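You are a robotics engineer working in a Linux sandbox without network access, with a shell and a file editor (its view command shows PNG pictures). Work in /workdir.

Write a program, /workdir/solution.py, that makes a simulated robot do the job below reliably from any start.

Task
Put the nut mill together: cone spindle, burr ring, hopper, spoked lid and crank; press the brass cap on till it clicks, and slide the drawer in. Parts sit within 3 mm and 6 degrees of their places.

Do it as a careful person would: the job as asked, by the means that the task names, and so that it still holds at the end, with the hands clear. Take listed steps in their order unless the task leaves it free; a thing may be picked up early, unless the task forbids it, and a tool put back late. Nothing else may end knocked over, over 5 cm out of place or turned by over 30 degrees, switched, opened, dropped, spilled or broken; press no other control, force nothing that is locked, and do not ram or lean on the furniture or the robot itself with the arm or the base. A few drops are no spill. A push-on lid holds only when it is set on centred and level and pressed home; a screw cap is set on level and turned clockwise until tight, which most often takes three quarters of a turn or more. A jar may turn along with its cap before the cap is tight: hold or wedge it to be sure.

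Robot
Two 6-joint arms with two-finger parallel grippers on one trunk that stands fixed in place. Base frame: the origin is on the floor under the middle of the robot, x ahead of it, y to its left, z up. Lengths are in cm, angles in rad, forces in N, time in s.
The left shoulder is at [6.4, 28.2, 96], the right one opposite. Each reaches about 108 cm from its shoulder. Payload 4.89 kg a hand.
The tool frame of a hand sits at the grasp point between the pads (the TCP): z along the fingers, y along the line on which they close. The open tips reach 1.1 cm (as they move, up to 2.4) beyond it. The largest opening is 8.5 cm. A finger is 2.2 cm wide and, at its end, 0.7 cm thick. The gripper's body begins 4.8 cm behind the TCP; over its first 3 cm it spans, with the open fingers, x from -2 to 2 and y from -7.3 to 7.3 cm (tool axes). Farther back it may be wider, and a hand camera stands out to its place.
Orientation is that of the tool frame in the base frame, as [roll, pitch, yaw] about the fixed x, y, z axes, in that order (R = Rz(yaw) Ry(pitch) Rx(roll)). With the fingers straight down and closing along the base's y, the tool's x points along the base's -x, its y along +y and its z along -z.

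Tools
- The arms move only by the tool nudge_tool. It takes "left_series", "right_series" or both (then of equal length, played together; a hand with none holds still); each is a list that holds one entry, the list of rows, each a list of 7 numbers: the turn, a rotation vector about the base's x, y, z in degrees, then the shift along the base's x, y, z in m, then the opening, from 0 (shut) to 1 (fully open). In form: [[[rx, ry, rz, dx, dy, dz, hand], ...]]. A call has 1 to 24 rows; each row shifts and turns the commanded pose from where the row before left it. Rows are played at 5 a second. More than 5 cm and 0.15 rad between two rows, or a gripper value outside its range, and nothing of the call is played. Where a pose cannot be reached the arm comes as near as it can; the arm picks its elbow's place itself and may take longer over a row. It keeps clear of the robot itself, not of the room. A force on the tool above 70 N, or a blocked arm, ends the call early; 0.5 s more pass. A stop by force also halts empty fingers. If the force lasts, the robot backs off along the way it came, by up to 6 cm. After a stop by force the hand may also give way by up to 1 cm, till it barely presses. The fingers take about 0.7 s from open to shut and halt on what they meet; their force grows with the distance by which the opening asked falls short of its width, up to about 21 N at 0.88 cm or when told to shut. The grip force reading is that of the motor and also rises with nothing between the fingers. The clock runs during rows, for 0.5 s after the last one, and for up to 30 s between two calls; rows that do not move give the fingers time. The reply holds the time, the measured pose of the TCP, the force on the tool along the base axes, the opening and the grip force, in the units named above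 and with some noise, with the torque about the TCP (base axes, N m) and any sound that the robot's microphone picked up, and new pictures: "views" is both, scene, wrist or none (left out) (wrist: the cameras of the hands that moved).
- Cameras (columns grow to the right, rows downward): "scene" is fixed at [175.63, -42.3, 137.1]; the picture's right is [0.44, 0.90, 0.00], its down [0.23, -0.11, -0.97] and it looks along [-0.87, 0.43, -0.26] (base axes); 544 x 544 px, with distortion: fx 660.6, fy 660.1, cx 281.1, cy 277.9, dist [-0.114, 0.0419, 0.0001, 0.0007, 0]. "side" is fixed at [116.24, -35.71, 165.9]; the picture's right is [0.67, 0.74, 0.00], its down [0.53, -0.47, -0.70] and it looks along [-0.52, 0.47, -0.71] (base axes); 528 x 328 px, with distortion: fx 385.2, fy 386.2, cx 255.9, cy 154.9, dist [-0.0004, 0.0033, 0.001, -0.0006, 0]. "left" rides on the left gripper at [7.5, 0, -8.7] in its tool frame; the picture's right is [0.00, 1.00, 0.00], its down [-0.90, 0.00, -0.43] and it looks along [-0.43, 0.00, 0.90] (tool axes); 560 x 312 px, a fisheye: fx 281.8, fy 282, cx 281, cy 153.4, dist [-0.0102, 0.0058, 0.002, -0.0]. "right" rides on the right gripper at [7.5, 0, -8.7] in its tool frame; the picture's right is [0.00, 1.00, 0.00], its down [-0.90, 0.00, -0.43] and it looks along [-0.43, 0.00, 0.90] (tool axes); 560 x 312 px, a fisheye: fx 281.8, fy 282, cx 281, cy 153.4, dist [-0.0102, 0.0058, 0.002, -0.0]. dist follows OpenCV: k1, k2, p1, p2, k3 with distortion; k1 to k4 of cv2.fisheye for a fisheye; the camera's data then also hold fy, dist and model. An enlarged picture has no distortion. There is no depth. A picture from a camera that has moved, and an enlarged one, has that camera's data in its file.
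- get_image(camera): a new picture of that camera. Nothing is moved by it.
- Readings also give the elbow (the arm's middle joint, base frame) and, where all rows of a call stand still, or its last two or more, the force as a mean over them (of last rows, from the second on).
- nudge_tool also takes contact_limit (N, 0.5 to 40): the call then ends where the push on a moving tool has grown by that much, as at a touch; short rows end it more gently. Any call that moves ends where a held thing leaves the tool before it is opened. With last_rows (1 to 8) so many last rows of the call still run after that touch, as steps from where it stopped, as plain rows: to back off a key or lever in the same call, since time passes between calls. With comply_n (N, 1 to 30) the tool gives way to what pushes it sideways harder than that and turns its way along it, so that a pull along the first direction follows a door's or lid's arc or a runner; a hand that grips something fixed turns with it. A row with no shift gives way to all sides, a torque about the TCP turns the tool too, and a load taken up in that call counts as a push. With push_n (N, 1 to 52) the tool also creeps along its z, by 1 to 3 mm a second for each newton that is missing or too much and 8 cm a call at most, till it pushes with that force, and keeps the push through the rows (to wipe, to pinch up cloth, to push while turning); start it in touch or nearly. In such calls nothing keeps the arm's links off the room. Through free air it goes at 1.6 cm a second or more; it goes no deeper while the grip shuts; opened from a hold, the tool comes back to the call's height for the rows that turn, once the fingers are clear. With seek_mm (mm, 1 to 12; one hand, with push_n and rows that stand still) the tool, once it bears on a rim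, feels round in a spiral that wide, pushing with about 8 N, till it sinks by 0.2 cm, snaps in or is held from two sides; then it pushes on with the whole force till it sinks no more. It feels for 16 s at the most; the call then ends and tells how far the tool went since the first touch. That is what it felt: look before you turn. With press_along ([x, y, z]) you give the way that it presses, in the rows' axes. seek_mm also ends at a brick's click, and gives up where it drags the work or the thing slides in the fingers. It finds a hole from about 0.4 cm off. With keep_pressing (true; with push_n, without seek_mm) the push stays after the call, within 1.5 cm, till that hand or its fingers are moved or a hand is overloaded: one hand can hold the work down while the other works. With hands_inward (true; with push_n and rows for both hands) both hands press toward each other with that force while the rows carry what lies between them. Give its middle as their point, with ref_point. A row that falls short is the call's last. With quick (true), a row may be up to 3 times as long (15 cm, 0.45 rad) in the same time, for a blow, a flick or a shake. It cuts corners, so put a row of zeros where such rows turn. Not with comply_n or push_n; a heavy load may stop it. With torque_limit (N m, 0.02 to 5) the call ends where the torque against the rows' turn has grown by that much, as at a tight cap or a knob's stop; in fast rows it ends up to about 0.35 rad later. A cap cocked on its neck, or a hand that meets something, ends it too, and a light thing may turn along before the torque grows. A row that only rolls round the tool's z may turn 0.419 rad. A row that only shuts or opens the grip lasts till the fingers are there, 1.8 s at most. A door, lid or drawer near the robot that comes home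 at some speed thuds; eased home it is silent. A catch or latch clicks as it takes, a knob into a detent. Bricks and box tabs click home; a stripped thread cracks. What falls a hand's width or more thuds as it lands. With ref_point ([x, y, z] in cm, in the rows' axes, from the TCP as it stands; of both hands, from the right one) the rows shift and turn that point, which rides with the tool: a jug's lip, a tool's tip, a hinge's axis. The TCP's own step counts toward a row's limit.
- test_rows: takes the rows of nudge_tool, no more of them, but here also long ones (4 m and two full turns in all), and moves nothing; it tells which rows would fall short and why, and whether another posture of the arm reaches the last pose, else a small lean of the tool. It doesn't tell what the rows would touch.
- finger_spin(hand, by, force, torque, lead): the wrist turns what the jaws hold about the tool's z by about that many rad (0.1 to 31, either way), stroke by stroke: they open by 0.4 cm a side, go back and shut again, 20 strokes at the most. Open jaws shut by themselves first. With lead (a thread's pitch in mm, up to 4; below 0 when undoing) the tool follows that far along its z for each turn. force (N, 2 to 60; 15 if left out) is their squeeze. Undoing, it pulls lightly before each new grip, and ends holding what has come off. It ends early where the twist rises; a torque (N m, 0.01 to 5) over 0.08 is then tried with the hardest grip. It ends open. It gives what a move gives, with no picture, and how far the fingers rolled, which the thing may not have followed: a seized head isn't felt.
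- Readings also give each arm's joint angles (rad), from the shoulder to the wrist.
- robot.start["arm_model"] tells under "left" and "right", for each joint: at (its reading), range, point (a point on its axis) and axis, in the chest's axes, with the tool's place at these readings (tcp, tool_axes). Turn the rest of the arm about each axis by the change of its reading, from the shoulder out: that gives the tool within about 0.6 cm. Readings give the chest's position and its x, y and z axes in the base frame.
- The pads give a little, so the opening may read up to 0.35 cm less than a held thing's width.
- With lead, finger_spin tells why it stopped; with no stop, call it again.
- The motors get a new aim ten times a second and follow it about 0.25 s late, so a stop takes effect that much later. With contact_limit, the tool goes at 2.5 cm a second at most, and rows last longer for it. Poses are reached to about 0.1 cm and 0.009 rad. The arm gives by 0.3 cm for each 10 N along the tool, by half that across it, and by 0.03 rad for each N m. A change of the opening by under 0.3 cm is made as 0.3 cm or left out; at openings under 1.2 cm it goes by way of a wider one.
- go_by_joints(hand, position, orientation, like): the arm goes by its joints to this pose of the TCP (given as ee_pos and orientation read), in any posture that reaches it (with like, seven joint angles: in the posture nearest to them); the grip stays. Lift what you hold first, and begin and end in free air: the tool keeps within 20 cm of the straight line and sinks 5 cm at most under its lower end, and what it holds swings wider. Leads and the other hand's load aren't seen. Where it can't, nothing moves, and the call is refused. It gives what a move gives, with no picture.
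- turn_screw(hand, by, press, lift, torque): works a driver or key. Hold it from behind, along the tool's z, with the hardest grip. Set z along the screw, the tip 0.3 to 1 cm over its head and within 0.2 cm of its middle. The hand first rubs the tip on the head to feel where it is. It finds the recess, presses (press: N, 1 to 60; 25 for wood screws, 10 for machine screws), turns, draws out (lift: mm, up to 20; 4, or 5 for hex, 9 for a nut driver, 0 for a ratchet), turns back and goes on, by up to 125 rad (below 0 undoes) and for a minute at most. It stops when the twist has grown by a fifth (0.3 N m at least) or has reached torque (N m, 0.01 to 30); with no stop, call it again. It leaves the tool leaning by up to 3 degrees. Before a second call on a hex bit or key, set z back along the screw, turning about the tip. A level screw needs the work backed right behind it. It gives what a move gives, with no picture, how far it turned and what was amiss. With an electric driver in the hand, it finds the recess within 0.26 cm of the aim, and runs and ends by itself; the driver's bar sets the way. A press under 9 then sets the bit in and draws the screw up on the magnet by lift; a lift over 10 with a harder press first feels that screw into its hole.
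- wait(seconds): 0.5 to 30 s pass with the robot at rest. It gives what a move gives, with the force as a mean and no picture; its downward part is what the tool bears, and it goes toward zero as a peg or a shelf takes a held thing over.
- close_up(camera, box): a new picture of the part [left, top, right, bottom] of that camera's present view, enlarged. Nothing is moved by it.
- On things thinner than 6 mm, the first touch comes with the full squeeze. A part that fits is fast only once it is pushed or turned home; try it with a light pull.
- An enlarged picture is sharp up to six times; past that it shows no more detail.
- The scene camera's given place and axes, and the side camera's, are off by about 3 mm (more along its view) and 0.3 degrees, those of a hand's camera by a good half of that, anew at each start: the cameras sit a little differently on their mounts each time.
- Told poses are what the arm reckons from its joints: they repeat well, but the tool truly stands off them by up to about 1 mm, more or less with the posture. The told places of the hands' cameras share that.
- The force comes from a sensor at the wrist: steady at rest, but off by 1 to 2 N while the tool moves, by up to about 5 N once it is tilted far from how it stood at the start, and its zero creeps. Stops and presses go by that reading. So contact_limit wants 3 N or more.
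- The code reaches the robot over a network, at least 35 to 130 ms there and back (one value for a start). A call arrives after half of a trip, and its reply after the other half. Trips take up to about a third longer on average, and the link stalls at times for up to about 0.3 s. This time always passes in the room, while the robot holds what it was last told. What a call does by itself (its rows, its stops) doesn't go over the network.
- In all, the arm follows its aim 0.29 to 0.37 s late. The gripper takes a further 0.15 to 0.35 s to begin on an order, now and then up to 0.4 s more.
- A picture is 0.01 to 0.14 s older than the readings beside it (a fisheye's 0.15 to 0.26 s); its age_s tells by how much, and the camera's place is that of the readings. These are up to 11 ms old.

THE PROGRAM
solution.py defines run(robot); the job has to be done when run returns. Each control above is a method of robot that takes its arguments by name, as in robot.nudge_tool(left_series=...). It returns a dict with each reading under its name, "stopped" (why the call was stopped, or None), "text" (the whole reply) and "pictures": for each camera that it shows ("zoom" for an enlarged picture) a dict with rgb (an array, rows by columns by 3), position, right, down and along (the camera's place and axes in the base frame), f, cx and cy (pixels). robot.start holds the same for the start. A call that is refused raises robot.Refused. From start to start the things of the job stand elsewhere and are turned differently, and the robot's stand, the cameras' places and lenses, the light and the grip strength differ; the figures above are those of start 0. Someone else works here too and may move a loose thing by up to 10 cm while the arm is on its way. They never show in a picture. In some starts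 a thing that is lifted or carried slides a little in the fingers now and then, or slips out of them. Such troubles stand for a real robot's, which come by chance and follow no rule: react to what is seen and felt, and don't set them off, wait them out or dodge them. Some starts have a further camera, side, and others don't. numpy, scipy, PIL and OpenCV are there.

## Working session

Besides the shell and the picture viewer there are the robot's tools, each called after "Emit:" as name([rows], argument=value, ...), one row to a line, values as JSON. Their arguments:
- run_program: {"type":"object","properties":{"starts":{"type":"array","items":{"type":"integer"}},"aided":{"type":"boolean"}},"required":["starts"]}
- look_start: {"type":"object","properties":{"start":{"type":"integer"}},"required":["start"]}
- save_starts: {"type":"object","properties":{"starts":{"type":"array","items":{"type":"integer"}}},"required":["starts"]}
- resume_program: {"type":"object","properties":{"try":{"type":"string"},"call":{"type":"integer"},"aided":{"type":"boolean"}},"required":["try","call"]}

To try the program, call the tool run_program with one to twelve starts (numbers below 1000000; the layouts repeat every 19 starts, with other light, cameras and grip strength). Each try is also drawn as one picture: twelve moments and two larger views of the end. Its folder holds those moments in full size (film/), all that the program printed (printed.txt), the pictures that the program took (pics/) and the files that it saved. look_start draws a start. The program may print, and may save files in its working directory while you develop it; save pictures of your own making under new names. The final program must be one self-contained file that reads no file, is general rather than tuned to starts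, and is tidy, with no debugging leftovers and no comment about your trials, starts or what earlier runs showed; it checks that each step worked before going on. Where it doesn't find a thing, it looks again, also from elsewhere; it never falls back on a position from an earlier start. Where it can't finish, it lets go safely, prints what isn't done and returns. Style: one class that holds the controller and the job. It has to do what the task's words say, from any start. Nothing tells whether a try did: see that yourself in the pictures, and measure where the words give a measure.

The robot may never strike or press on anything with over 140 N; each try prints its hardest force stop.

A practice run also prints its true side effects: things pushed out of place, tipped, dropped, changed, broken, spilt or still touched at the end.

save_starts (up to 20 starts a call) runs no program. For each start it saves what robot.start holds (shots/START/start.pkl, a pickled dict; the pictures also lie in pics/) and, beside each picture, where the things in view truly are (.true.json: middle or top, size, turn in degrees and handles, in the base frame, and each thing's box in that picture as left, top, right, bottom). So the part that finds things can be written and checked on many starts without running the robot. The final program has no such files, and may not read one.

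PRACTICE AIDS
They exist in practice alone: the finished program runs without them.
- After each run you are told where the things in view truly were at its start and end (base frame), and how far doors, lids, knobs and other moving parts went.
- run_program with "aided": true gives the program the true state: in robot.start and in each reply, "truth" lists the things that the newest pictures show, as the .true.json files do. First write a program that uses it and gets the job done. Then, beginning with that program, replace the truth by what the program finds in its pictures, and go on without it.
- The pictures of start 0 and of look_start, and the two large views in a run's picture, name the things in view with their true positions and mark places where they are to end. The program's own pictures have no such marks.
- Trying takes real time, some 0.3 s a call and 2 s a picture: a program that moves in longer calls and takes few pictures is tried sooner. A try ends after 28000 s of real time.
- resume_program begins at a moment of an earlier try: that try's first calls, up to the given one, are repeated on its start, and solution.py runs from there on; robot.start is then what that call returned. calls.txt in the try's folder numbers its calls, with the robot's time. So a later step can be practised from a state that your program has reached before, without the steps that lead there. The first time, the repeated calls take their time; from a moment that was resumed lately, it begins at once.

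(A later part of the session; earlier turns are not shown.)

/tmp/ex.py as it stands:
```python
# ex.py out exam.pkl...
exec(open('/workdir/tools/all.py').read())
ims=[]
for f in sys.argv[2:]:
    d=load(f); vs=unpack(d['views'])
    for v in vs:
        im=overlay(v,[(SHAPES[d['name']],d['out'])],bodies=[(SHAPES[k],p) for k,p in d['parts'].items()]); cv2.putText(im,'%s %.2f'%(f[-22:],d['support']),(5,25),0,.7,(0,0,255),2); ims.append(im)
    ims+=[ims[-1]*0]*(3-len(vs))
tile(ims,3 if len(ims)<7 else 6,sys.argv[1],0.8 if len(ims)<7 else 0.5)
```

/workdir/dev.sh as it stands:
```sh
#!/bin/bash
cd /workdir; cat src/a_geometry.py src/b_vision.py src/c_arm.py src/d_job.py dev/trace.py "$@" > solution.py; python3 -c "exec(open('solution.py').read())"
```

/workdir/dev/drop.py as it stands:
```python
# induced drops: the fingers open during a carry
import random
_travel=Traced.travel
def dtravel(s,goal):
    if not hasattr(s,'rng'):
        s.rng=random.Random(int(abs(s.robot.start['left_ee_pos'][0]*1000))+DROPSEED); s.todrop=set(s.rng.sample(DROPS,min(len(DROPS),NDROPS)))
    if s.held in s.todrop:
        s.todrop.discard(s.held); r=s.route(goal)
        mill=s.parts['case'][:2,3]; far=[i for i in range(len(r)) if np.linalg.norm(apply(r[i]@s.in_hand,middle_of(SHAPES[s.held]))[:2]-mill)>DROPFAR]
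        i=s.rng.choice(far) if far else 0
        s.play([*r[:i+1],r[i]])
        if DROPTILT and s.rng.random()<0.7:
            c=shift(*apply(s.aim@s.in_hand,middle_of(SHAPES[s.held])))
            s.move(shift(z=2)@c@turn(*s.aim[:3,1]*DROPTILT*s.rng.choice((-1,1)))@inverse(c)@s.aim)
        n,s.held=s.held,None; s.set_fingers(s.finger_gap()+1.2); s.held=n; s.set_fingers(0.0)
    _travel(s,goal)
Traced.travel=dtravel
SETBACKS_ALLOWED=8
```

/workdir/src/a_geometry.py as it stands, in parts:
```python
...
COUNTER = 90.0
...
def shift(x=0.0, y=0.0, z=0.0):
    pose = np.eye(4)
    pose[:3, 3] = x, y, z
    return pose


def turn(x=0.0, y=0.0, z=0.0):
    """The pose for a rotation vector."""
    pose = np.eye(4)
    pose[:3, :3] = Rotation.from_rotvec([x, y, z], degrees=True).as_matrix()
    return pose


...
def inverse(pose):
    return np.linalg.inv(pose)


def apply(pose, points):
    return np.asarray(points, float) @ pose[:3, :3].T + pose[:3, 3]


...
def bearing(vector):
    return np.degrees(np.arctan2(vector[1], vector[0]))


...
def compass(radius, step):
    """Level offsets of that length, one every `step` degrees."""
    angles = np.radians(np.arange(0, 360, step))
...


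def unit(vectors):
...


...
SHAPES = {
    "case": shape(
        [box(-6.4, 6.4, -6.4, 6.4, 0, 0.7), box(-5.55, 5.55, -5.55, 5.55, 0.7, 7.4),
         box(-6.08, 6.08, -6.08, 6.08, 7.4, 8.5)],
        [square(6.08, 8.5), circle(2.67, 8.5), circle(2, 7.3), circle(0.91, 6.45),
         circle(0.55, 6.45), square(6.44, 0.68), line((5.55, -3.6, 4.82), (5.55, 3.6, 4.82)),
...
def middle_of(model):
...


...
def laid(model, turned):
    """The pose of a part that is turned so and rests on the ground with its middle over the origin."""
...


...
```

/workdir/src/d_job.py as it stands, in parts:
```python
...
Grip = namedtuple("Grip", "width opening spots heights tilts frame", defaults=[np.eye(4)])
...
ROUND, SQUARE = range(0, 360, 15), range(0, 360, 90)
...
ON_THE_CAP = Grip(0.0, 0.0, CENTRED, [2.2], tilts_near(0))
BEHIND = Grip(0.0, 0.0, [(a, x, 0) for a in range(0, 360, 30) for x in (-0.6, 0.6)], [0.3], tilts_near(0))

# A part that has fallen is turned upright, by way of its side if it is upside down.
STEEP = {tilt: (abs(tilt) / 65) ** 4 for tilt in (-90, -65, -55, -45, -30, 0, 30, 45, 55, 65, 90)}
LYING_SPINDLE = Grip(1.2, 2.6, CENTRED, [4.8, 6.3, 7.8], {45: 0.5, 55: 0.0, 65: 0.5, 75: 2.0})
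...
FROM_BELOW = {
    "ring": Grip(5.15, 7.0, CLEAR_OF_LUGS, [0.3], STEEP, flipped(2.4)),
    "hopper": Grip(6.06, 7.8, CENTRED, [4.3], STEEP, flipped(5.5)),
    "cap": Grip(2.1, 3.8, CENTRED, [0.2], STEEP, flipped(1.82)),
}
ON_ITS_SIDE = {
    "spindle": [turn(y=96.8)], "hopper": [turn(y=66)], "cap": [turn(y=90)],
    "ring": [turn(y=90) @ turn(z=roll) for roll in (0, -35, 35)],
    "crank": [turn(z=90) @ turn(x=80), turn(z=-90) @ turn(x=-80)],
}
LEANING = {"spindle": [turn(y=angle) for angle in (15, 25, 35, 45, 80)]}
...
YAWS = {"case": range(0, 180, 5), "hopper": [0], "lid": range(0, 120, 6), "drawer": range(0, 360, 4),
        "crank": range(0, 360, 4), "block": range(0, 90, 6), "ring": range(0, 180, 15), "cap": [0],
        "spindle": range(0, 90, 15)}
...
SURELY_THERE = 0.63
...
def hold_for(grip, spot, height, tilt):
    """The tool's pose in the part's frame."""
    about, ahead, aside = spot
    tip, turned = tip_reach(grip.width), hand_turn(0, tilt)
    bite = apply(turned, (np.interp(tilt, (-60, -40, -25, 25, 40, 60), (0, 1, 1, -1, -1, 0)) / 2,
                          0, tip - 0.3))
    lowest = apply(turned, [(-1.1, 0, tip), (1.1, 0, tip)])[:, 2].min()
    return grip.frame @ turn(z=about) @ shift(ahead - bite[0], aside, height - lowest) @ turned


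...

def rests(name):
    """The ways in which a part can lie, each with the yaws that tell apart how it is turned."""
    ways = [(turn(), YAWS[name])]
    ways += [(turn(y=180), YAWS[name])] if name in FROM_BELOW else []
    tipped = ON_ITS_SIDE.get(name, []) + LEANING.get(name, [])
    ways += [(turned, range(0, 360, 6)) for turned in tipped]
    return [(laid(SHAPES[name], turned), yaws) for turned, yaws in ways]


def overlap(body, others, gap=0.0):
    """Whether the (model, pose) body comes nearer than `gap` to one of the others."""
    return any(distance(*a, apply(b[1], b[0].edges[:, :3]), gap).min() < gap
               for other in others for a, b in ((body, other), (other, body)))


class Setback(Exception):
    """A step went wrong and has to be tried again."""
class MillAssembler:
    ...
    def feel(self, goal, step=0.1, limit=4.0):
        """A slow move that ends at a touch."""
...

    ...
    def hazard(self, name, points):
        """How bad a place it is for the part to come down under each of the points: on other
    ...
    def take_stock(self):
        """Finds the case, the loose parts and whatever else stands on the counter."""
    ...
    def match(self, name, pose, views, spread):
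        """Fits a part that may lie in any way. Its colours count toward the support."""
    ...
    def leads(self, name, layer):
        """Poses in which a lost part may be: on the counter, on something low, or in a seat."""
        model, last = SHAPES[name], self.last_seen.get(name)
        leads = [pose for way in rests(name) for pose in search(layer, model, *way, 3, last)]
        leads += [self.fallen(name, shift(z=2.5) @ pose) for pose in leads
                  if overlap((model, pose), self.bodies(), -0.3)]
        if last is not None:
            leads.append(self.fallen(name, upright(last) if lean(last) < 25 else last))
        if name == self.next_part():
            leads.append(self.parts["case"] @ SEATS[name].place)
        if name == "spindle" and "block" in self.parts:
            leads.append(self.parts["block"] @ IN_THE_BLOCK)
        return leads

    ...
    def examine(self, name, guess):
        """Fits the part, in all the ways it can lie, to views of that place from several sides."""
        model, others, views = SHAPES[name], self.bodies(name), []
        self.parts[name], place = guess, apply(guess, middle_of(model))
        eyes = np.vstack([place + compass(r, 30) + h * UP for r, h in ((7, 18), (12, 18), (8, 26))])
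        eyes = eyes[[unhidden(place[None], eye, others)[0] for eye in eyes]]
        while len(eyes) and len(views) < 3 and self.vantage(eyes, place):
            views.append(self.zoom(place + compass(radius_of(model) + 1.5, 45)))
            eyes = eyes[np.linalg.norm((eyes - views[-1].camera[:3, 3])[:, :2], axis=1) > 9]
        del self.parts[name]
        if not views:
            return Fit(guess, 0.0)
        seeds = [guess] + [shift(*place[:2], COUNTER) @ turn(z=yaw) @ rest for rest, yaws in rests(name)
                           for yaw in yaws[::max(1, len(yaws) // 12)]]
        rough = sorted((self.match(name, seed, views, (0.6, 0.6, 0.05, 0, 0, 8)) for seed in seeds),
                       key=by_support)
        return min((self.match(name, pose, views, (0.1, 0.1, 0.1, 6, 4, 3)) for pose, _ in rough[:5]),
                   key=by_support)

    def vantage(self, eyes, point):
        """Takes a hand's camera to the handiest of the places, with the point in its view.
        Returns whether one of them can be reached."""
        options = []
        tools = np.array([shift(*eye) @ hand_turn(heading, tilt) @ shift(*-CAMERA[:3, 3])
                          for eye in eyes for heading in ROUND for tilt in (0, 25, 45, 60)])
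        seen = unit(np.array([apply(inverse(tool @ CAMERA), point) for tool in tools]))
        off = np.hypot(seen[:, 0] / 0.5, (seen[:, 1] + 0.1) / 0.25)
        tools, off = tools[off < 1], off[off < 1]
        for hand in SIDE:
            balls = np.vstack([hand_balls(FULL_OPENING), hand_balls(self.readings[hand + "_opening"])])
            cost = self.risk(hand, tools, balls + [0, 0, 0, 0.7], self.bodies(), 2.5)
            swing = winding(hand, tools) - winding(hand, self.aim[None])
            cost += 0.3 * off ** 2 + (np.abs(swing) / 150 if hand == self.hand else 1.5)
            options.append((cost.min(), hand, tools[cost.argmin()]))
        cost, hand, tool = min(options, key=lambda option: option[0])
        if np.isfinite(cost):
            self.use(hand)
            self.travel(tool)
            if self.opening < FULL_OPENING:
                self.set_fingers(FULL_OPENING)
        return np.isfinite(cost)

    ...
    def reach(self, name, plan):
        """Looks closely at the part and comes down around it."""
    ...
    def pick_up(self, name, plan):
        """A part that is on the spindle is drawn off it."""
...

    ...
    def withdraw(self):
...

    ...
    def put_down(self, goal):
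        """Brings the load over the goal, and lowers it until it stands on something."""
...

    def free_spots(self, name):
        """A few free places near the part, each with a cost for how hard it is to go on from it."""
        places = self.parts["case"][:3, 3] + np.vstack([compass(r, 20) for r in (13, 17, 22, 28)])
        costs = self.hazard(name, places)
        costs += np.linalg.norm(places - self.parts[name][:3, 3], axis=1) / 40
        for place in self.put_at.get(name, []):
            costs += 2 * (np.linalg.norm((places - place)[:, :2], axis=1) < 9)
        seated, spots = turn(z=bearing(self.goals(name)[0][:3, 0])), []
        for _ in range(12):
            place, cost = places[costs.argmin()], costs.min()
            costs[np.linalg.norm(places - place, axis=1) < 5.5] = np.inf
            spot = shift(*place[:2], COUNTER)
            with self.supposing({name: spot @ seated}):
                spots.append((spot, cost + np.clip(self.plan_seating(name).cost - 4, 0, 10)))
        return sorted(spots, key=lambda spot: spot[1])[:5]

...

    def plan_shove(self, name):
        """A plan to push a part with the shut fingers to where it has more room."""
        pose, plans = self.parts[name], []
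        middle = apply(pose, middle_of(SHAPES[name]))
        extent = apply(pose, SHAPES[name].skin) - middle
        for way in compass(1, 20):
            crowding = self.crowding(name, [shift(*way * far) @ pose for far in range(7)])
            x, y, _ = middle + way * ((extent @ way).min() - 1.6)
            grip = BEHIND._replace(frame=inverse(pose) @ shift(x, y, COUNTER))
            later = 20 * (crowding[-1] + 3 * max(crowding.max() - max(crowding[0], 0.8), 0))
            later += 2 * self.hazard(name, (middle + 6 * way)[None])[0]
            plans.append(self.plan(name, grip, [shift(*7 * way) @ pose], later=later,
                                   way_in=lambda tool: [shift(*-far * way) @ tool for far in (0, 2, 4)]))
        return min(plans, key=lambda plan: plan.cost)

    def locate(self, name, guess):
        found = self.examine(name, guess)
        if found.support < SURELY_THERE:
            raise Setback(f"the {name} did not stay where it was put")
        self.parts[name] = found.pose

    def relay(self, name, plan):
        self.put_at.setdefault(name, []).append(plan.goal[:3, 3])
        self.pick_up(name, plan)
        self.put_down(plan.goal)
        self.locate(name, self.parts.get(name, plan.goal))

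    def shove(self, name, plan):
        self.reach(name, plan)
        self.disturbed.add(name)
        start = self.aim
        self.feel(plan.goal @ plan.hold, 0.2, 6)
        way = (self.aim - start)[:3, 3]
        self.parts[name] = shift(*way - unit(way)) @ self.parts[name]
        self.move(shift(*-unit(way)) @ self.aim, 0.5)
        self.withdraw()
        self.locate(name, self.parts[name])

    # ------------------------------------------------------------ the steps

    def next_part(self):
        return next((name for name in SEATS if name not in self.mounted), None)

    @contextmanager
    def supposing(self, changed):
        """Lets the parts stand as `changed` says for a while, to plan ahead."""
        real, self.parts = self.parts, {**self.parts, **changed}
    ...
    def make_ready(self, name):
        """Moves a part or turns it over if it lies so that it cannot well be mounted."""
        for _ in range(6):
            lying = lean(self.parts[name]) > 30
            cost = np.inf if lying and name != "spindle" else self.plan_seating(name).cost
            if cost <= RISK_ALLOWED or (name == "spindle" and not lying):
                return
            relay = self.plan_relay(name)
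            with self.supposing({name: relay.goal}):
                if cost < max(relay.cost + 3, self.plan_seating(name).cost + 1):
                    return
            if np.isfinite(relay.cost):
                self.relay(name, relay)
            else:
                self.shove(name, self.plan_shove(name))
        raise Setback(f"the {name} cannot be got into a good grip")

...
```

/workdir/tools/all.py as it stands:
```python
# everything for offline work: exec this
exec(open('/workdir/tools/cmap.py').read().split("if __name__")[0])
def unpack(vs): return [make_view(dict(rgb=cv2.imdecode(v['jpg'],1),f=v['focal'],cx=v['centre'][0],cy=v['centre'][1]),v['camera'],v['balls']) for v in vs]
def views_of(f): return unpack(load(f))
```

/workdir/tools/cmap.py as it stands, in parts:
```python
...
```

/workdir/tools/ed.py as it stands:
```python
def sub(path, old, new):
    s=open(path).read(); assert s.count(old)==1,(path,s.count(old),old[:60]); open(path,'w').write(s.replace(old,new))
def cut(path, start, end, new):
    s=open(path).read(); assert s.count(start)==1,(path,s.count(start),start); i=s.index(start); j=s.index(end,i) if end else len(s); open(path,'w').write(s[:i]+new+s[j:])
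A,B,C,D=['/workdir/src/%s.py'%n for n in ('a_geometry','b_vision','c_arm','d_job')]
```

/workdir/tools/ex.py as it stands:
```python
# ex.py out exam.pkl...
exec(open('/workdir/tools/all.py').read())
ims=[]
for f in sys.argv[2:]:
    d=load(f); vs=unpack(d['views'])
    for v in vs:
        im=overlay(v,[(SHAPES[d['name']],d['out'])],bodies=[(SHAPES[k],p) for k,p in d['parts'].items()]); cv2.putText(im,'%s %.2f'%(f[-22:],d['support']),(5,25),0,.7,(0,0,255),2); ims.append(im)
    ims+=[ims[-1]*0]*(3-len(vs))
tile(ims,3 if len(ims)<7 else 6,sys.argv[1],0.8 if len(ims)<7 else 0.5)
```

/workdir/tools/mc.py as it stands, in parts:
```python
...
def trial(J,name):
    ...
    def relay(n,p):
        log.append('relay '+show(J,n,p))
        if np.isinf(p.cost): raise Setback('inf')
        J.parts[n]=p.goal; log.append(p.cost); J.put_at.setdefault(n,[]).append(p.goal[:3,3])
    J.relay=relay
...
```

```bash
cd /workdir; cat > /tmp/e11.py <<'E'
exec(open('/workdir/tools/ed.py').read())
cut(D,'''def rests(name):''','''def overlap(''','''def rests(name, leaning=False):
    """The ways in which a part can lie, each with the yaws that tell apart how it is turned."""
    ways = [(turn(), YAWS[name])]
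    ways += [(turn(y=180), YAWS[name])] if name in FROM_BELOW else []
    tipped = ON_ITS_SIDE.get(name, []) + (LEANING.get(name, []) if leaning else [])
    ways += [(turned, range(0, 360, 6)) for turned in tipped]
    return [(laid(SHAPES[name], turned), yaws) for turned, yaws in ways]


''')
sub(D,'for way in rests(name) for pose in search','for way in rests(name, True) for pose in search')
cut(D,'''        seeds = [guess] + [shift(*place''','''    def vantage(self''','''        seeds = [shift(*place[:2], COUNTER) @ turn(z=yaw) @ rest for rest, yaws in rests(name)
                 for yaw in yaws[::max(1, len(yaws) // 12)]]
        rough = sorted((self.match(name, seed, views, (0.6, 0.6, 0.05, 0, 0, 8)) for seed in seeds),
                       key=by_support)
        rough = [self.match(name, guess, views, (0.4, 0.4, 0.3, 3, 3, 4)), *rough[:4]]
        return min((self.match(name, pose, views, (0.1, 0.1, 0.1, 6, 4, 3)) for pose, _ in rough),
                   key=by_support)

''')
cut(D,'''BEHIND = Grip(''','''
# A part that has fallen''','''BEHIND = Grip(0.0, 0.0, [(a, 0, 0) for a in SQUARE], [0.3, 0.8], {t: (t / 20) ** 2 for t in range(-30, 31, 10)})
''')
cut(D,'''    def plan_shove(self, name):''','''    # ------------------------------------------------------------ the steps''','''    def plan_shove(self, name):
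        """A plan to push a part with the shut fingers to where it has more room."""
        pose, plans = self.parts[name], []
        middle = apply(pose, middle_of(SHAPES[name]))
        extent = apply(pose, SHAPES[name].skin) - middle
        for way in compass(1, 15):
            x, y, _ = middle + way * ((extent @ way).min() - 1.6)
            grip = BEHIND._replace(frame=inverse(pose) @ shift(x, y, COUNTER) @ turn(z=bearing(way)))
            goal = shift(*7 * way) @ pose
            crowding = self.crowding(name, [shift(*way * far) @ pose for far in range(7)])
            cost = 20 * crowding[-1] + 60 * max(crowding.max() - max(crowding[0], 0.8), 0)
            cost += 2 * self.hazard(name, (middle + 6 * way)[None])[0]
            cost += 15 * self.times_put(name, goal[None, :3, 3], 3)[0]
            plans.append(self.plan(name, grip, [goal], later=cost,
                                   way_in=lambda tool: [shift(*-far * way) @ tool for far in (0, 2, 4)]))
        return min(plans, key=lambda plan: plan.cost)

    def relay(self, name, plan):
        self.pick_up(name, plan)
        self.put_down(plan.goal)
        found = self.examine(name, self.parts.get(name, plan.goal))
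        if found.support < SURELY_THERE:
            raise Setback(f"the {name} did not stay where it was put")
        self.parts[name] = found.pose

    def shove(self, name, plan):
        self.reach(name, plan)
        self.disturbed.add(name)
        start = self.aim
        self.feel(plan.goal @ plan.hold, 0.2, 6)
        self.move(shift(*unit((start - self.aim)[:3, 3])) @ self.aim, 0.5)
        self.withdraw()
        self.take_stock()

''')
sub(D,'''        for place in self.put_at.get(name, []):
            costs += 2 * (np.linalg.norm((places - place)[:, :2], axis=1) < 9)
''','''        costs += 2 * self.times_put(name, places, 9)
''')
sub(D,'''    def free_spots(self, name):''','''    def times_put(self, name, places, within):
        """How often the part was taken to near each of the places already."""
        before = np.reshape(self.put_at.get(name, []), (-1, 1, 3))
        return (np.linalg.norm((places - before)[..., :2], axis=2) < within).sum(axis=0)

    def free_spots(self, name):''')
sub(D,'''            if np.isfinite(relay.cost):
                self.relay(name, relay)
            else:
                self.shove(name, self.plan_shove(name))
''','''            move, plan = self.relay, relay
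            if np.isinf(relay.cost):
                move, plan = self.shove, self.plan_shove(name)
            self.put_at.setdefault(name, []).append(plan.goal[:3, 3])
            move(name, plan)
''')
sub(D,'''    bite = apply(turned, (np.interp(tilt, (-60, -40, -25, 25, 40, 60), (0, 1, 1, -1, -1, 0)) / 2,
                          0, tip - 0.3))
''','''    across = np.interp(tilt, (-60, -40, -25, 25, 40, 60), (0, 0.5, 0.5, -0.5, -0.5, 0))
    bite = apply(turned, (across, 0, tip - np.interp(abs(tilt), (55, 75), (0.3, 1.0))))
''')
E
python3 /tmp/e11.py; sed -i "s/; J.put_at.setdefault(n,\[\]).append(p.goal\[:3,3\])//" tools/mc.py; (timeout 500 python3 -u tools/mc.py 5,18,79,78 0 | cut -c1-330 > /tmp/mc1.txt &) ; timeout 500 python3 -u tools/mc.py 77,84,7,210 0 | cut -c1-330; sleep 60; cat /tmp/mc1.txt;  grep -v "far \|^   [a-z]* \[\|fit[0-9]* \(other\|case\)" runs/025_start36/log.txt | awk '/SLIP cap/{p=1} p{print} /PLAN drawer/{if(p)exit}' | cut -c1-175
```

```text
ok  77 1 spindle lean 97 gap 1.8 SHOVE l tilt 10->10 c 12.3 ->lean 97[-7.  0.] | relay l tilt -7->-7 c 11.2 ->lean 97 | mount l tilt -40->55 c 1.9 ->lean 0 43s
hi  84 12 spindle lean 97 gap 0.1 SHOVE l tilt 10->10 c 16.7 ->lean 97[-6.06 -3.5 ] | mount l tilt -42->55 c 1.5 ->lean 0 40s
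hi  7 17 spindle lean 97 gap 0.3 SHOVE l tilt -10->-10 c 25.5 ->lean 97[1.81 6.76] | mount l tilt -31->65 c 2.3 ->lean 0 30s
hi  210 5 spindle lean 97 gap 1.2 relay l tilt -7->-7 c 18.1 ->lean 97 | mount r tilt -40->55 c 2.2 ->lean 0 33s
!SLIP cap at [66.53 43.35 96.19] yaw -1.6 lean 20.3 case [75.45 17.8 ] heard 
Setback: the cap slipped out of the fingers.
EXAM 8 cap guess [58.3  55.48 90.  ] yaw 0.0 lean 0.0 -> 0.82 [57.92 55.97 91.02] yaw 116.8 lean 90.2
STOCK cpu 63.3 t 1560.1 {'left': array([ 0.17,  0.14, -0.1 ]), 'right': array([-0.06, -0.03, -0.04])}
PLAN cap t1560 left head -66->-60 tilt -45->45 cost 2.9 goal [71.69 39.49 90.  ] yaw -60.0 lean 0.0
   fit096 cap sup 0.98 [57.8  56.01 91.  ] yaw 117.0 lean 90.2 d [-0.11  0.04 -0.02] r [0.   0.   0.19]
   fit097 cap sup 0.99 [57.83 56.03 90.94] yaw 116.8 lean 90.2 d [ 0.03  0.02 -0.06] r [ 0.    0.   -0.13]
   fit098 cap sup 0.97 [57.75 55.99 93.93] yaw 175.1 lean 90.1 d [-0.08 -0.03  0.  ] r [-0.18  0.07 -0.19]
   fit099 cap sup 0.97 [71.67 39.49 93.04] yaw -60.0 lean 0.2 d [-0.02  0.03  0.01] r [0.1  0.09 0.01]
   t1620 [4.0] stop=in row 20 (left hand): touch p [70.96 40.87 92.75] off [-0.01  0.    2.  ] F [0.3, 0.2, 4.4] T [0.3, 0.14, -0.03] op 2.04
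EXAM 9 cap guess [71.67 39.48 90.  ] yaw -60.1 lean 0.1 -> 0.82 [71.7  39.48 89.97] yaw -71.2 lean 0.2
PLAN cap t1638 left head 214->253 tilt 25->25 cost 2.4 goal [ 75.5   17.76 107.52] yaw -32.4 lean 0.0
   fit100 cap sup 0.98 [71.64 39.59 89.95] yaw -71.2 lean 0.2 d [-0.06  0.11 -0.02] r [ 0.   -0.   -0.01]
   fit101 cap sup 1.00 [71.62 39.6  89.95] yaw -71.2 lean 0.2 d [-0.02  0.   -0.  ] r [-0. -0.  0.]
   fit102 cap sup 0.97 [71.6  39.72 92.93] yaw -71.3 lean 0.1 d [-0.03  0.08  0.  ] r [-0.18 -0.21 -0.06]
   fit103 cap sup 0.94 [ 76.07  19.62 109.47] yaw -32.5 lean 0.2 d [ 0.02 -0.02 -0.01] r [-0.12 -0.15 -0.08]
   fit104 spindle sup 0.82 [75.3  17.87 95.22] yaw 90.3 lean 0.3 d [-0.2   0.05 -0.  ] r [-0.    0.13  2.71]
   fit105 spindle sup 0.84 [75.29 17.86 95.22] yaw 90.4 lean 0.3 d [-0.01 -0.01 -0.  ] r [-0.05  0.03  0.08]
   t1686 [4.0] stop=in row 15 (left hand): touch p [ 75.55  18.23 110.44] off [ 0.02 -0.01  0.23] F [-0.6, 0.9, 1.7] T [-0.04, -0.12, 0.04] op 2.04
   t1688 [10, [0, 0, -1]] stop=None p [ 75.59  18.23 110.42] off [ 0.05 -0.01 -0.  ] F [-0.3, 0.6, 9.2] T [-0.07, -0.12, 0.03] op 2.04
   t1690 [15, [0, 0, -1]] stop=None p [ 75.55  18.28 110.32] off [-0.01  0.05 -0.1 ] F [-0.6, 0.0, 15.5] T [-0.03, 0.0, 0.01] op 2.04
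   >> heard snap
   fit106 cap sup 0.97 [ 75.36  17.87 107.41] yaw -29.6 lean 0.4 d [-0.01  0.03  0.03] r [ 0.29 -0.25 -0.06]
   fit109 cap sup 0.92 [ 75.31  17.8  107.34] yaw -29.6 lean 1.0 d [-0.28  0.02 -0.03] r [-0.22 -0.8  -0.  ]
SEAT cap [ 0.02  0.13 -0.14] 1.0
PLAN drawer t1703 left head 266->-81 tilt 25->25 cost 4.1 goal [74.67 22.94 91.1 ] yaw 98.5 lean 0.0
```

```bash
cd /workdir; cat /tmp/mc1.txt; echo "DROPS=['spindle','cap']; NDROPS=2; DROPSEED=0; DROPFAR=10; DROPTILT=20" > /tmp/cfg.py; sed -i 's/^SETBACKS_ALLOWED=8/SETBACKS_ALLOWED=6/' dev/drop.py; ./dev.sh /tmp/cfg.py dev/drop.py; rm -f log.txt
```

```text
hi  5 12 cap lean 90 gap 0.9 SHOVE l tilt -10->-10 c 23.0 ->lean 90[ 6.76 -1.81] | relay l tilt -24->65 c 7.6 ->lean 0 | mount l tilt 25->25 c 2.8 ->lean 0 69s
hi  18 16 crank lean 80 gap 0.5 SHOVE l tilt 0->0 c 44.1 ->lean 80[7. 0.] | relay l tilt 33->-45 c 4.2 ->lean 0 | mount l tilt 25->25 c 5.4 ->lean 0 34s
ok  79 2 hopper lean 66 gap 2.0 SHOVE r tilt -20->-20 c 2.6 ->lean 66[-6.06 -3.5 ] | relay r tilt 10->-55 c 1.5 ->lean 0 | mount l tilt 25->25 c 3.0 ->lean 0 71s
BAD 78 13 ring lean 90 gap 1.2 SHOVE l tilt 30->30 c 46.0 ->lean 90[4.95 4.95] | SHOVE r tilt -90->-90 c inf ->lean 90[7. 0.] | inf 27s
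```

Emit:
run_program(starts=[36,16,32])

```text
start 36: the program ran to its end; ended at 1263 s after 546 calls; force stops 0; side effects: none; picture: runs/026_start36/film.png
truly, at the start (base frame, cm): nut mill case middle [77.9, 17.6, 94.2], turned 170.0 degrees; cone spindle middle [83.4, 31.5, 97.1], turned -86.0 degrees; burr ring middle [80.0, -10.5, 91.2], turned 169.0 degrees; hopper middle [74.5, 2.0, 92.7], turned -91.0 degrees; spoked lid middle [60.6, -6.6, 91.3], turned -46.0 degrees; crank middle [77.1, 44.5, 92.0], turned 152.0 degrees; mill drawer middle [62.2, 27.0, 92.2], turned 176.0 degrees; brass cap middle [64.9, 45.1, 90.9], turned -56.0 degrees; spindle block middle [83.4, 31.5, 90.9], turned -86.0 degrees
truly, at the end (base frame, cm): nut mill case middle [75.5, 17.6, 94.2], turned -170.0 degrees; cone spindle middle [75.5, 17.6, 101.7], turned -137.0 degrees; burr ring middle [75.5, 17.6, 98.5], turned -170.0 degrees; hopper middle [75.5, 17.7, 101.2], turned -95.0 degrees; spoked lid middle [75.5, 17.6, 104.6], turned -37.0 degrees; crank middle [72.4, 14.7, 107.8], turned -137.0 degrees; mill drawer middle [75.1, 20.1, 93.2], turned -170.0 degrees; brass cap middle [75.4, 17.5, 108.3], turned -86.0 degrees
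truly, parts that move: kitchen scale tare button slides from 0 (shut) to 2 (open) mm: -0 at the start, -0 to -0 on the way, -0 at the end
t202 !SLIP spindle at [78.3  31.62 97.72] yaw 5.5 lean 19.9 case [75.35 17.69] heard 
t202 Setback: the spindle slipped out of the fingers.
t581 Setback: the hopper is not where it was.
t945 !SLIP cap at [66.49 43.27 96.08] yaw -1.6 lean 20.0 case [75.4  17.59] heard 
t945 Setback: the cap slipped out of the fingers.

start 16: the program ran to its end; ended at 1127 s after 468 calls; force stops 0; side effects: none; picture: runs/026_start16/film.png
truly, at the start (base frame, cm): nut mill case middle [87.7, 17.7, 94.2], turned -86.0 degrees; cone spindle middle [93.7, 33.4, 97.1], turned -111.0 degrees; burr ring middle [72.0, 10.5, 91.2], turned 97.0 degrees; hopper middle [89.1, 2.0, 92.7], turned -93.0 degrees; spoked lid middle [75.4, -9.6, 91.3], turned -157.0 degrees; crank middle [73.5, 52.0, 92.0], turned -124.0 degrees; mill drawer middle [78.4, 37.4, 92.2], turned -72.0 degrees; brass cap middle [72.6, 20.7, 90.9], turned 49.0 degrees
truly, at the end (base frame, cm): nut mill case middle [87.7, 17.7, 94.2], turned -86.0 degrees; cone spindle middle [96.9, 24.8, 91.1], turned -133.0 degrees; burr ring middle [72.0, 10.5, 91.2], turned 97.0 degrees; hopper middle [89.1, 2.0, 92.7], turned -93.0 degrees; spoked lid middle [75.4, -9.6, 91.3], turned -157.0 degrees; crank middle [73.5, 52.0, 92.0], turned -124.0 degrees; mill drawer middle [78.4, 37.4, 92.2], turned -72.0 degrees; brass cap middle [72.6, 20.7, 90.9], turned 49.0 degrees
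truly, parts that move: kitchen scale tare button slides from 0 (shut) to 2 (open) mm: -0 at the start, -0 to -0 on the way, -0 at the end
t159 !SLIP spindle at [86.59 32.84 97.22] yaw 72.2 lean 19.9 case [87.66 17.72] heard 
t159 Setback: the spindle slipped out of the fingers.
t334 Setback: the spindle is not where it was.
t698 Setback: the spindle is not to be seen.
t840 Setback: no hand can take the spindle to its place.
t974 Setback: no hand can take the spindle to its place.
t1110 Setback: no hand can take the spindle to its place.
t1127 Not done: mounting the spindle, mounting the ring, mounting the hopper, mounting the lid, mounting the crank, mounting the cap, mounting the drawer, shutting the drawer

start 32: the program ran to its end; ended at 1314 s after 448 calls; force stops 0; side effects: none; picture: runs/026_start32/film.png
truly, at the start (base frame, cm): nut mill case middle [63.9, 4.7, 94.2], turned -93.0 degrees; cone spindle middle [72.0, 17.2, 97.1], turned -95.0 degrees; burr ring middle [49.4, -7.3, 91.2], turned 117.0 degrees; hopper middle [61.3, -11.8, 92.7], turned -99.0 degrees; spoked lid middle [64.8, -26.0, 91.3], turned -157.0 degrees; crank middle [56.4, 26.7, 92.0], turned -106.0 degrees; mill drawer middle [50.2, 10.2, 92.2], turned 172.0 degrees; brass cap middle [54.6, 35.9, 90.9], turned -73.0 degrees; spindle block middle [72.0, 17.2, 90.9], turned -95.0 degrees; teaspoon middle [78.5, -22.0, 90.7], turned -82.0 degrees; dried date middle [80.2, -5.6, 91.5], turned -95.0 degrees; drinking glass middle [84.5, 6.0, 95.5], turned -90.0 degrees
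truly, at the end (base frame, cm): nut mill case middle [63.9, 4.7, 94.2], turned -93.0 degrees; cone spindle middle [69.1, 13.5, 96.6], turned -88.0 degrees; burr ring middle [49.4, -7.3, 91.2], turned 117.0 degrees; hopper middle [61.3, -11.8, 92.7], turned -99.0 degrees; spoked lid middle [64.8, -26.0, 91.3], turned -157.0 degrees; crank middle [56.4, 26.7, 92.0], turned -106.0 degrees; mill drawer middle [50.2, 10.2, 92.2], turned 172.0 degrees; brass cap middle [54.6, 35.9, 90.9], turned -73.0 degrees
truly, parts that move: hanging ring turns from -80 (shut) to 80 (open) degrees: -0 at the start, -0 to -0 on the way, -0 at the end; kitchen scale tare button slides from 0 (shut) to 2 (open) mm: -0 at the start, -0 to -0 on the way, -0 at the end
t162 !SLIP spindle at [70.09 19.91 95.87] yaw 85.2 lean 20.0 case [63.73  4.8 ] heard 
t162 Setback: the spindle slipped out of the fingers.
t394 Setback: the spindle is not to be seen.
t650 Setback: the spindle is not to be seen.
t861 Setback: the spindle is not to be seen.
t1062 Setback: the spindle is not to be seen.
t1289 Setback: the spindle is not to be seen.
t1314 Not done: mounting the spindle, mounting the ring, mounting the hopper, mounting the lid, mounting the crank, mounting the cap, mounting the drawer, shutting the drawer
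```

```bash
cd /workdir; grep "EXAM" runs/026_start32/log.txt | head -8| cut -c1-175; grep -v "far \|^   [a-z]* \[\|fit[0-9]* \(other\|case\)" runs/026_start16/log.txt | sed -n 5,32p | cut -c1-175;  timeout 300 python3 tools/cmap.py /tmp/m.png runs/026_start16/stock2.pkl runs/026_start16/stock5.pkl
```

```text
EXAM 1 spindle guess [104.32  42.92  91.15] yaw 95.9 lean 76.3 -> 0.38 [104.5   50.27  89.93] yaw 77.0 lean 0.5
EXAM 2 spindle guess [69.99 18.21 91.45] yaw -89.8 lean 35.7 -> 0.38 [69.91 18.31 91.64] yaw -90.5 lean 37.3
EXAM 3 spindle guess [ 61.97 -24.9   89.87] yaw -30.1 lean 14.3 -> 0.00 [ 62.2  -25.21  89.72] yaw -31.3 lean 12.5
EXAM 4 spindle guess [48.7 -8.2 91. ] yaw 71.8 lean 23.9 -> 0.29 [48.87 -8.12 91.07] yaw 73.1 lean 23.3
EXAM 5 spindle guess [69.98 18.2  91.38] yaw -89.8 lean 35.7 -> 0.36 [69.91 18.37 91.56] yaw -89.8 lean 37.5
EXAM 6 spindle guess [104.18  42.56  91.7 ] yaw -89.9 lean 94.7 -> 0.30 [103.99  42.48  91.7 ] yaw -90.1 lean 95.5
EXAM 7 spindle guess [ 69.98 -26.04  90.51] yaw 179.9 lean 43.5 -> 0.00 [ 68.63 -27.9   89.92] yaw -175.4 lean 34.3
EXAM 8 spindle guess [48.57 -8.27 91.09] yaw 71.6 lean 24.5 -> 0.25 [55.14 -3.27 92.61] yaw 40.2 lean 103.5
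   fit010 spindle sup 0.98 [93.64 33.35 93.34] yaw 69.8 lean 0.1 d [-0.08 -0.05 -0.16] r [-0.06  0.03  0.22]
!SLIP spindle at [86.59 32.84 97.22] yaw 72.2 lean 19.9 case [87.66 17.72] heard 
Setback: the spindle slipped out of the fingers.
EXAM 1 spindle guess [86.85 29.55 91.35] yaw 144.6 lean 94.0 -> 0.76 [87.23 30.   91.91] yaw 146.9 lean 96.5
STOCK cpu 140.9 t 272.0 {'left': array([0.23, 0.03, 0.21]), 'right': array([ 0.1 , -0.18,  0.02])}
PLAN spindle t304 left head 135->135 tilt -20->-20 cost 49.1 goal [92.18 25.05 91.91] yaw 146.9 lean 96.5
   fit012 spindle sup 0.78 [87.18 30.1  91.92] yaw 147.2 lean 96.5 d [-0.06  0.1   0.02] r [-0.   -0.    0.29]
   fit013 spindle sup 0.00 [87.18 30.1  91.92] yaw 147.2 lean 96.5 d [0. 0. 0.] r [0. 0. 0.]
   fit014 spindle sup 0.00 [87.18 30.1  91.92] yaw 147.2 lean 96.5 d [0. 0. 0.] r [0. 0. 0.]
Setback: the spindle is not where it was.
EXAM 2 spindle guess [87.15 29.87 91.79] yaw 150.2 lean 96.6 -> 0.77 [87.24 29.97 91.93] yaw 158.6 lean 96.6
STOCK cpu 125.3 t 444.1 {'left': array([0.23, 0.03, 0.21]), 'right': array([ 0.1 , -0.18,  0.02])}
PLAN spindle t474 left head -45->-45 tilt 20->20 cost 65.7 goal [92.19 25.02 91.93] yaw 158.6 lean 96.6
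   fit016 spindle sup 0.75 [87.17 29.98 91.85] yaw 158.7 lean 96.6 d [-0.07  0.01 -0.07] r [0.   0.   0.12]
   fit017 spindle sup 0.74 [87.16 29.99 91.84] yaw 158.8 lean 96.6 d [-0.01  0.01 -0.01] r [0.   0.   0.13]
   t504 [6] stop=in row 8 (left hand): touch p [90.55 28.18 93.52] off [-0.93  1.04  0.04] F [0.4, 0.9, -0.7] T [-0.02, -0.04, 0.02] op 0.0
EXAM 3 spindle guess [90.51 26.1  91.88] yaw 161.6 lean 95.7 -> 0.56 [90.27 26.   91.55] yaw 140.1 lean 93.3
EXAM 4 spindle guess [93.5  26.31 92.17] yaw 18.1 lean 99.3 -> 0.40 [93.54 26.53 91.99] yaw -2.6 lean 96.3
EXAM 5 spindle guess [75.98 56.26 91.65] yaw -102.4 lean 48.1 -> 0.27 [69.44 46.73 91.86] yaw -126.2 lean 97.1
EXAM 6 spindle guess [91.86 26.79 89.97] yaw -41.8 lean 15.2 -> 0.42 [94.4  31.42 91.56] yaw 76.3 lean 92.9
STOCK cpu 206.3 t 698.5 {'left': array([0.23, 0.03, 0.21]), 'right': array([ 0.1 , -0.18,  0.02])}
Setback: the spindle is not to be seen.
EXAM 7 spindle guess [90.48 26.18 91.62] yaw 168.6 lean 97.0 -> 0.72 [90.47 26.12 91.84] yaw 158.6 lean 96.3
STOCK cpu 79.6 t 821.1 {'left': array([0.23, 0.03, 0.21]), 'right': array([ 0.1 , -0.18,  0.02])}
PLAN spindle t840 left head 168->168 tilt -84->-84 cost inf goal [97.47 26.12 91.84] yaw 158.6 lean 96.3
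Setback: no hand can take the spindle to its place.
EXAM 8 spindle guess [90.43 26.17 91.98] yaw 158.9 lean 96.2 -> 0.69 [90.41 26.18 91.92] yaw 163.7 lean 96.5
STOCK cpu 74.2 t 955.2 {'left': array([0.23, 0.03, 0.21]), 'right': array([ 0.1 , -0.18,  0.02])}
```

View /tmp/m.png

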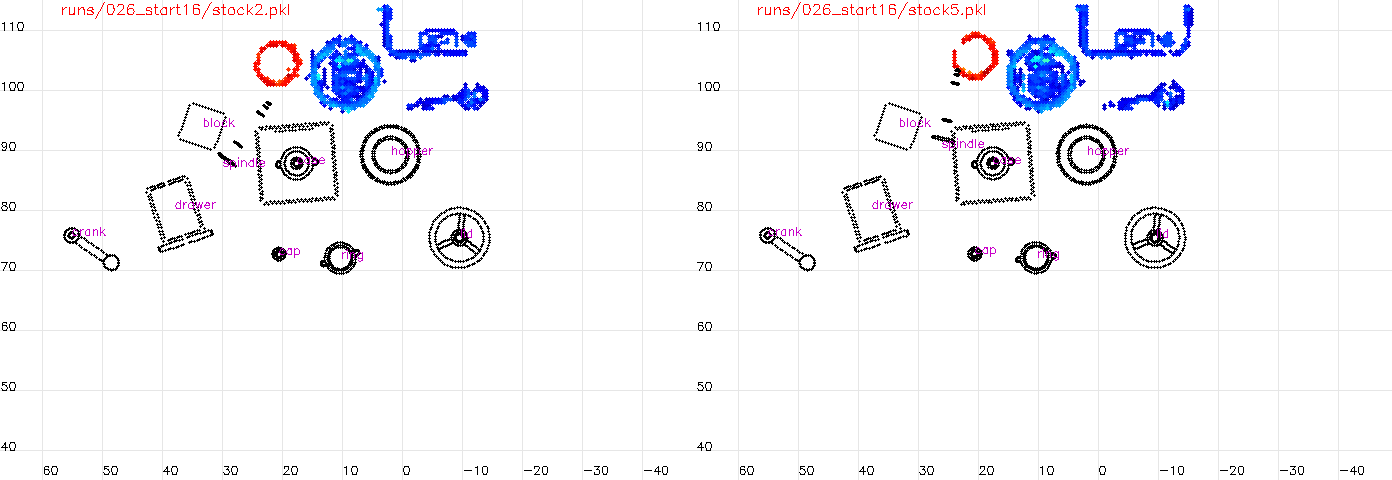

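```bash
cd /workdir && ls && wc -l src/*.py && cat dev.sh mk.sh
```

```text
dev
dev.sh
mk.sh
pics
runs
shots
solution.py
src
src_c4
src_c5
start0
tools
  332 src/a_geometry.py
  299 src/b_vision.py
  126 src/c_arm.py
 1063 src/d_job.py
 1820 total
#!/bin/bash
cd /workdir; cat src/a_geometry.py src/b_vision.py src/c_arm.py src/d_job.py dev/trace.py "$@" > solution.py; python3 -c "exec(open('solution.py').read())"
#!/bin/bash
cat "$@" > /workdir/solution.py
```

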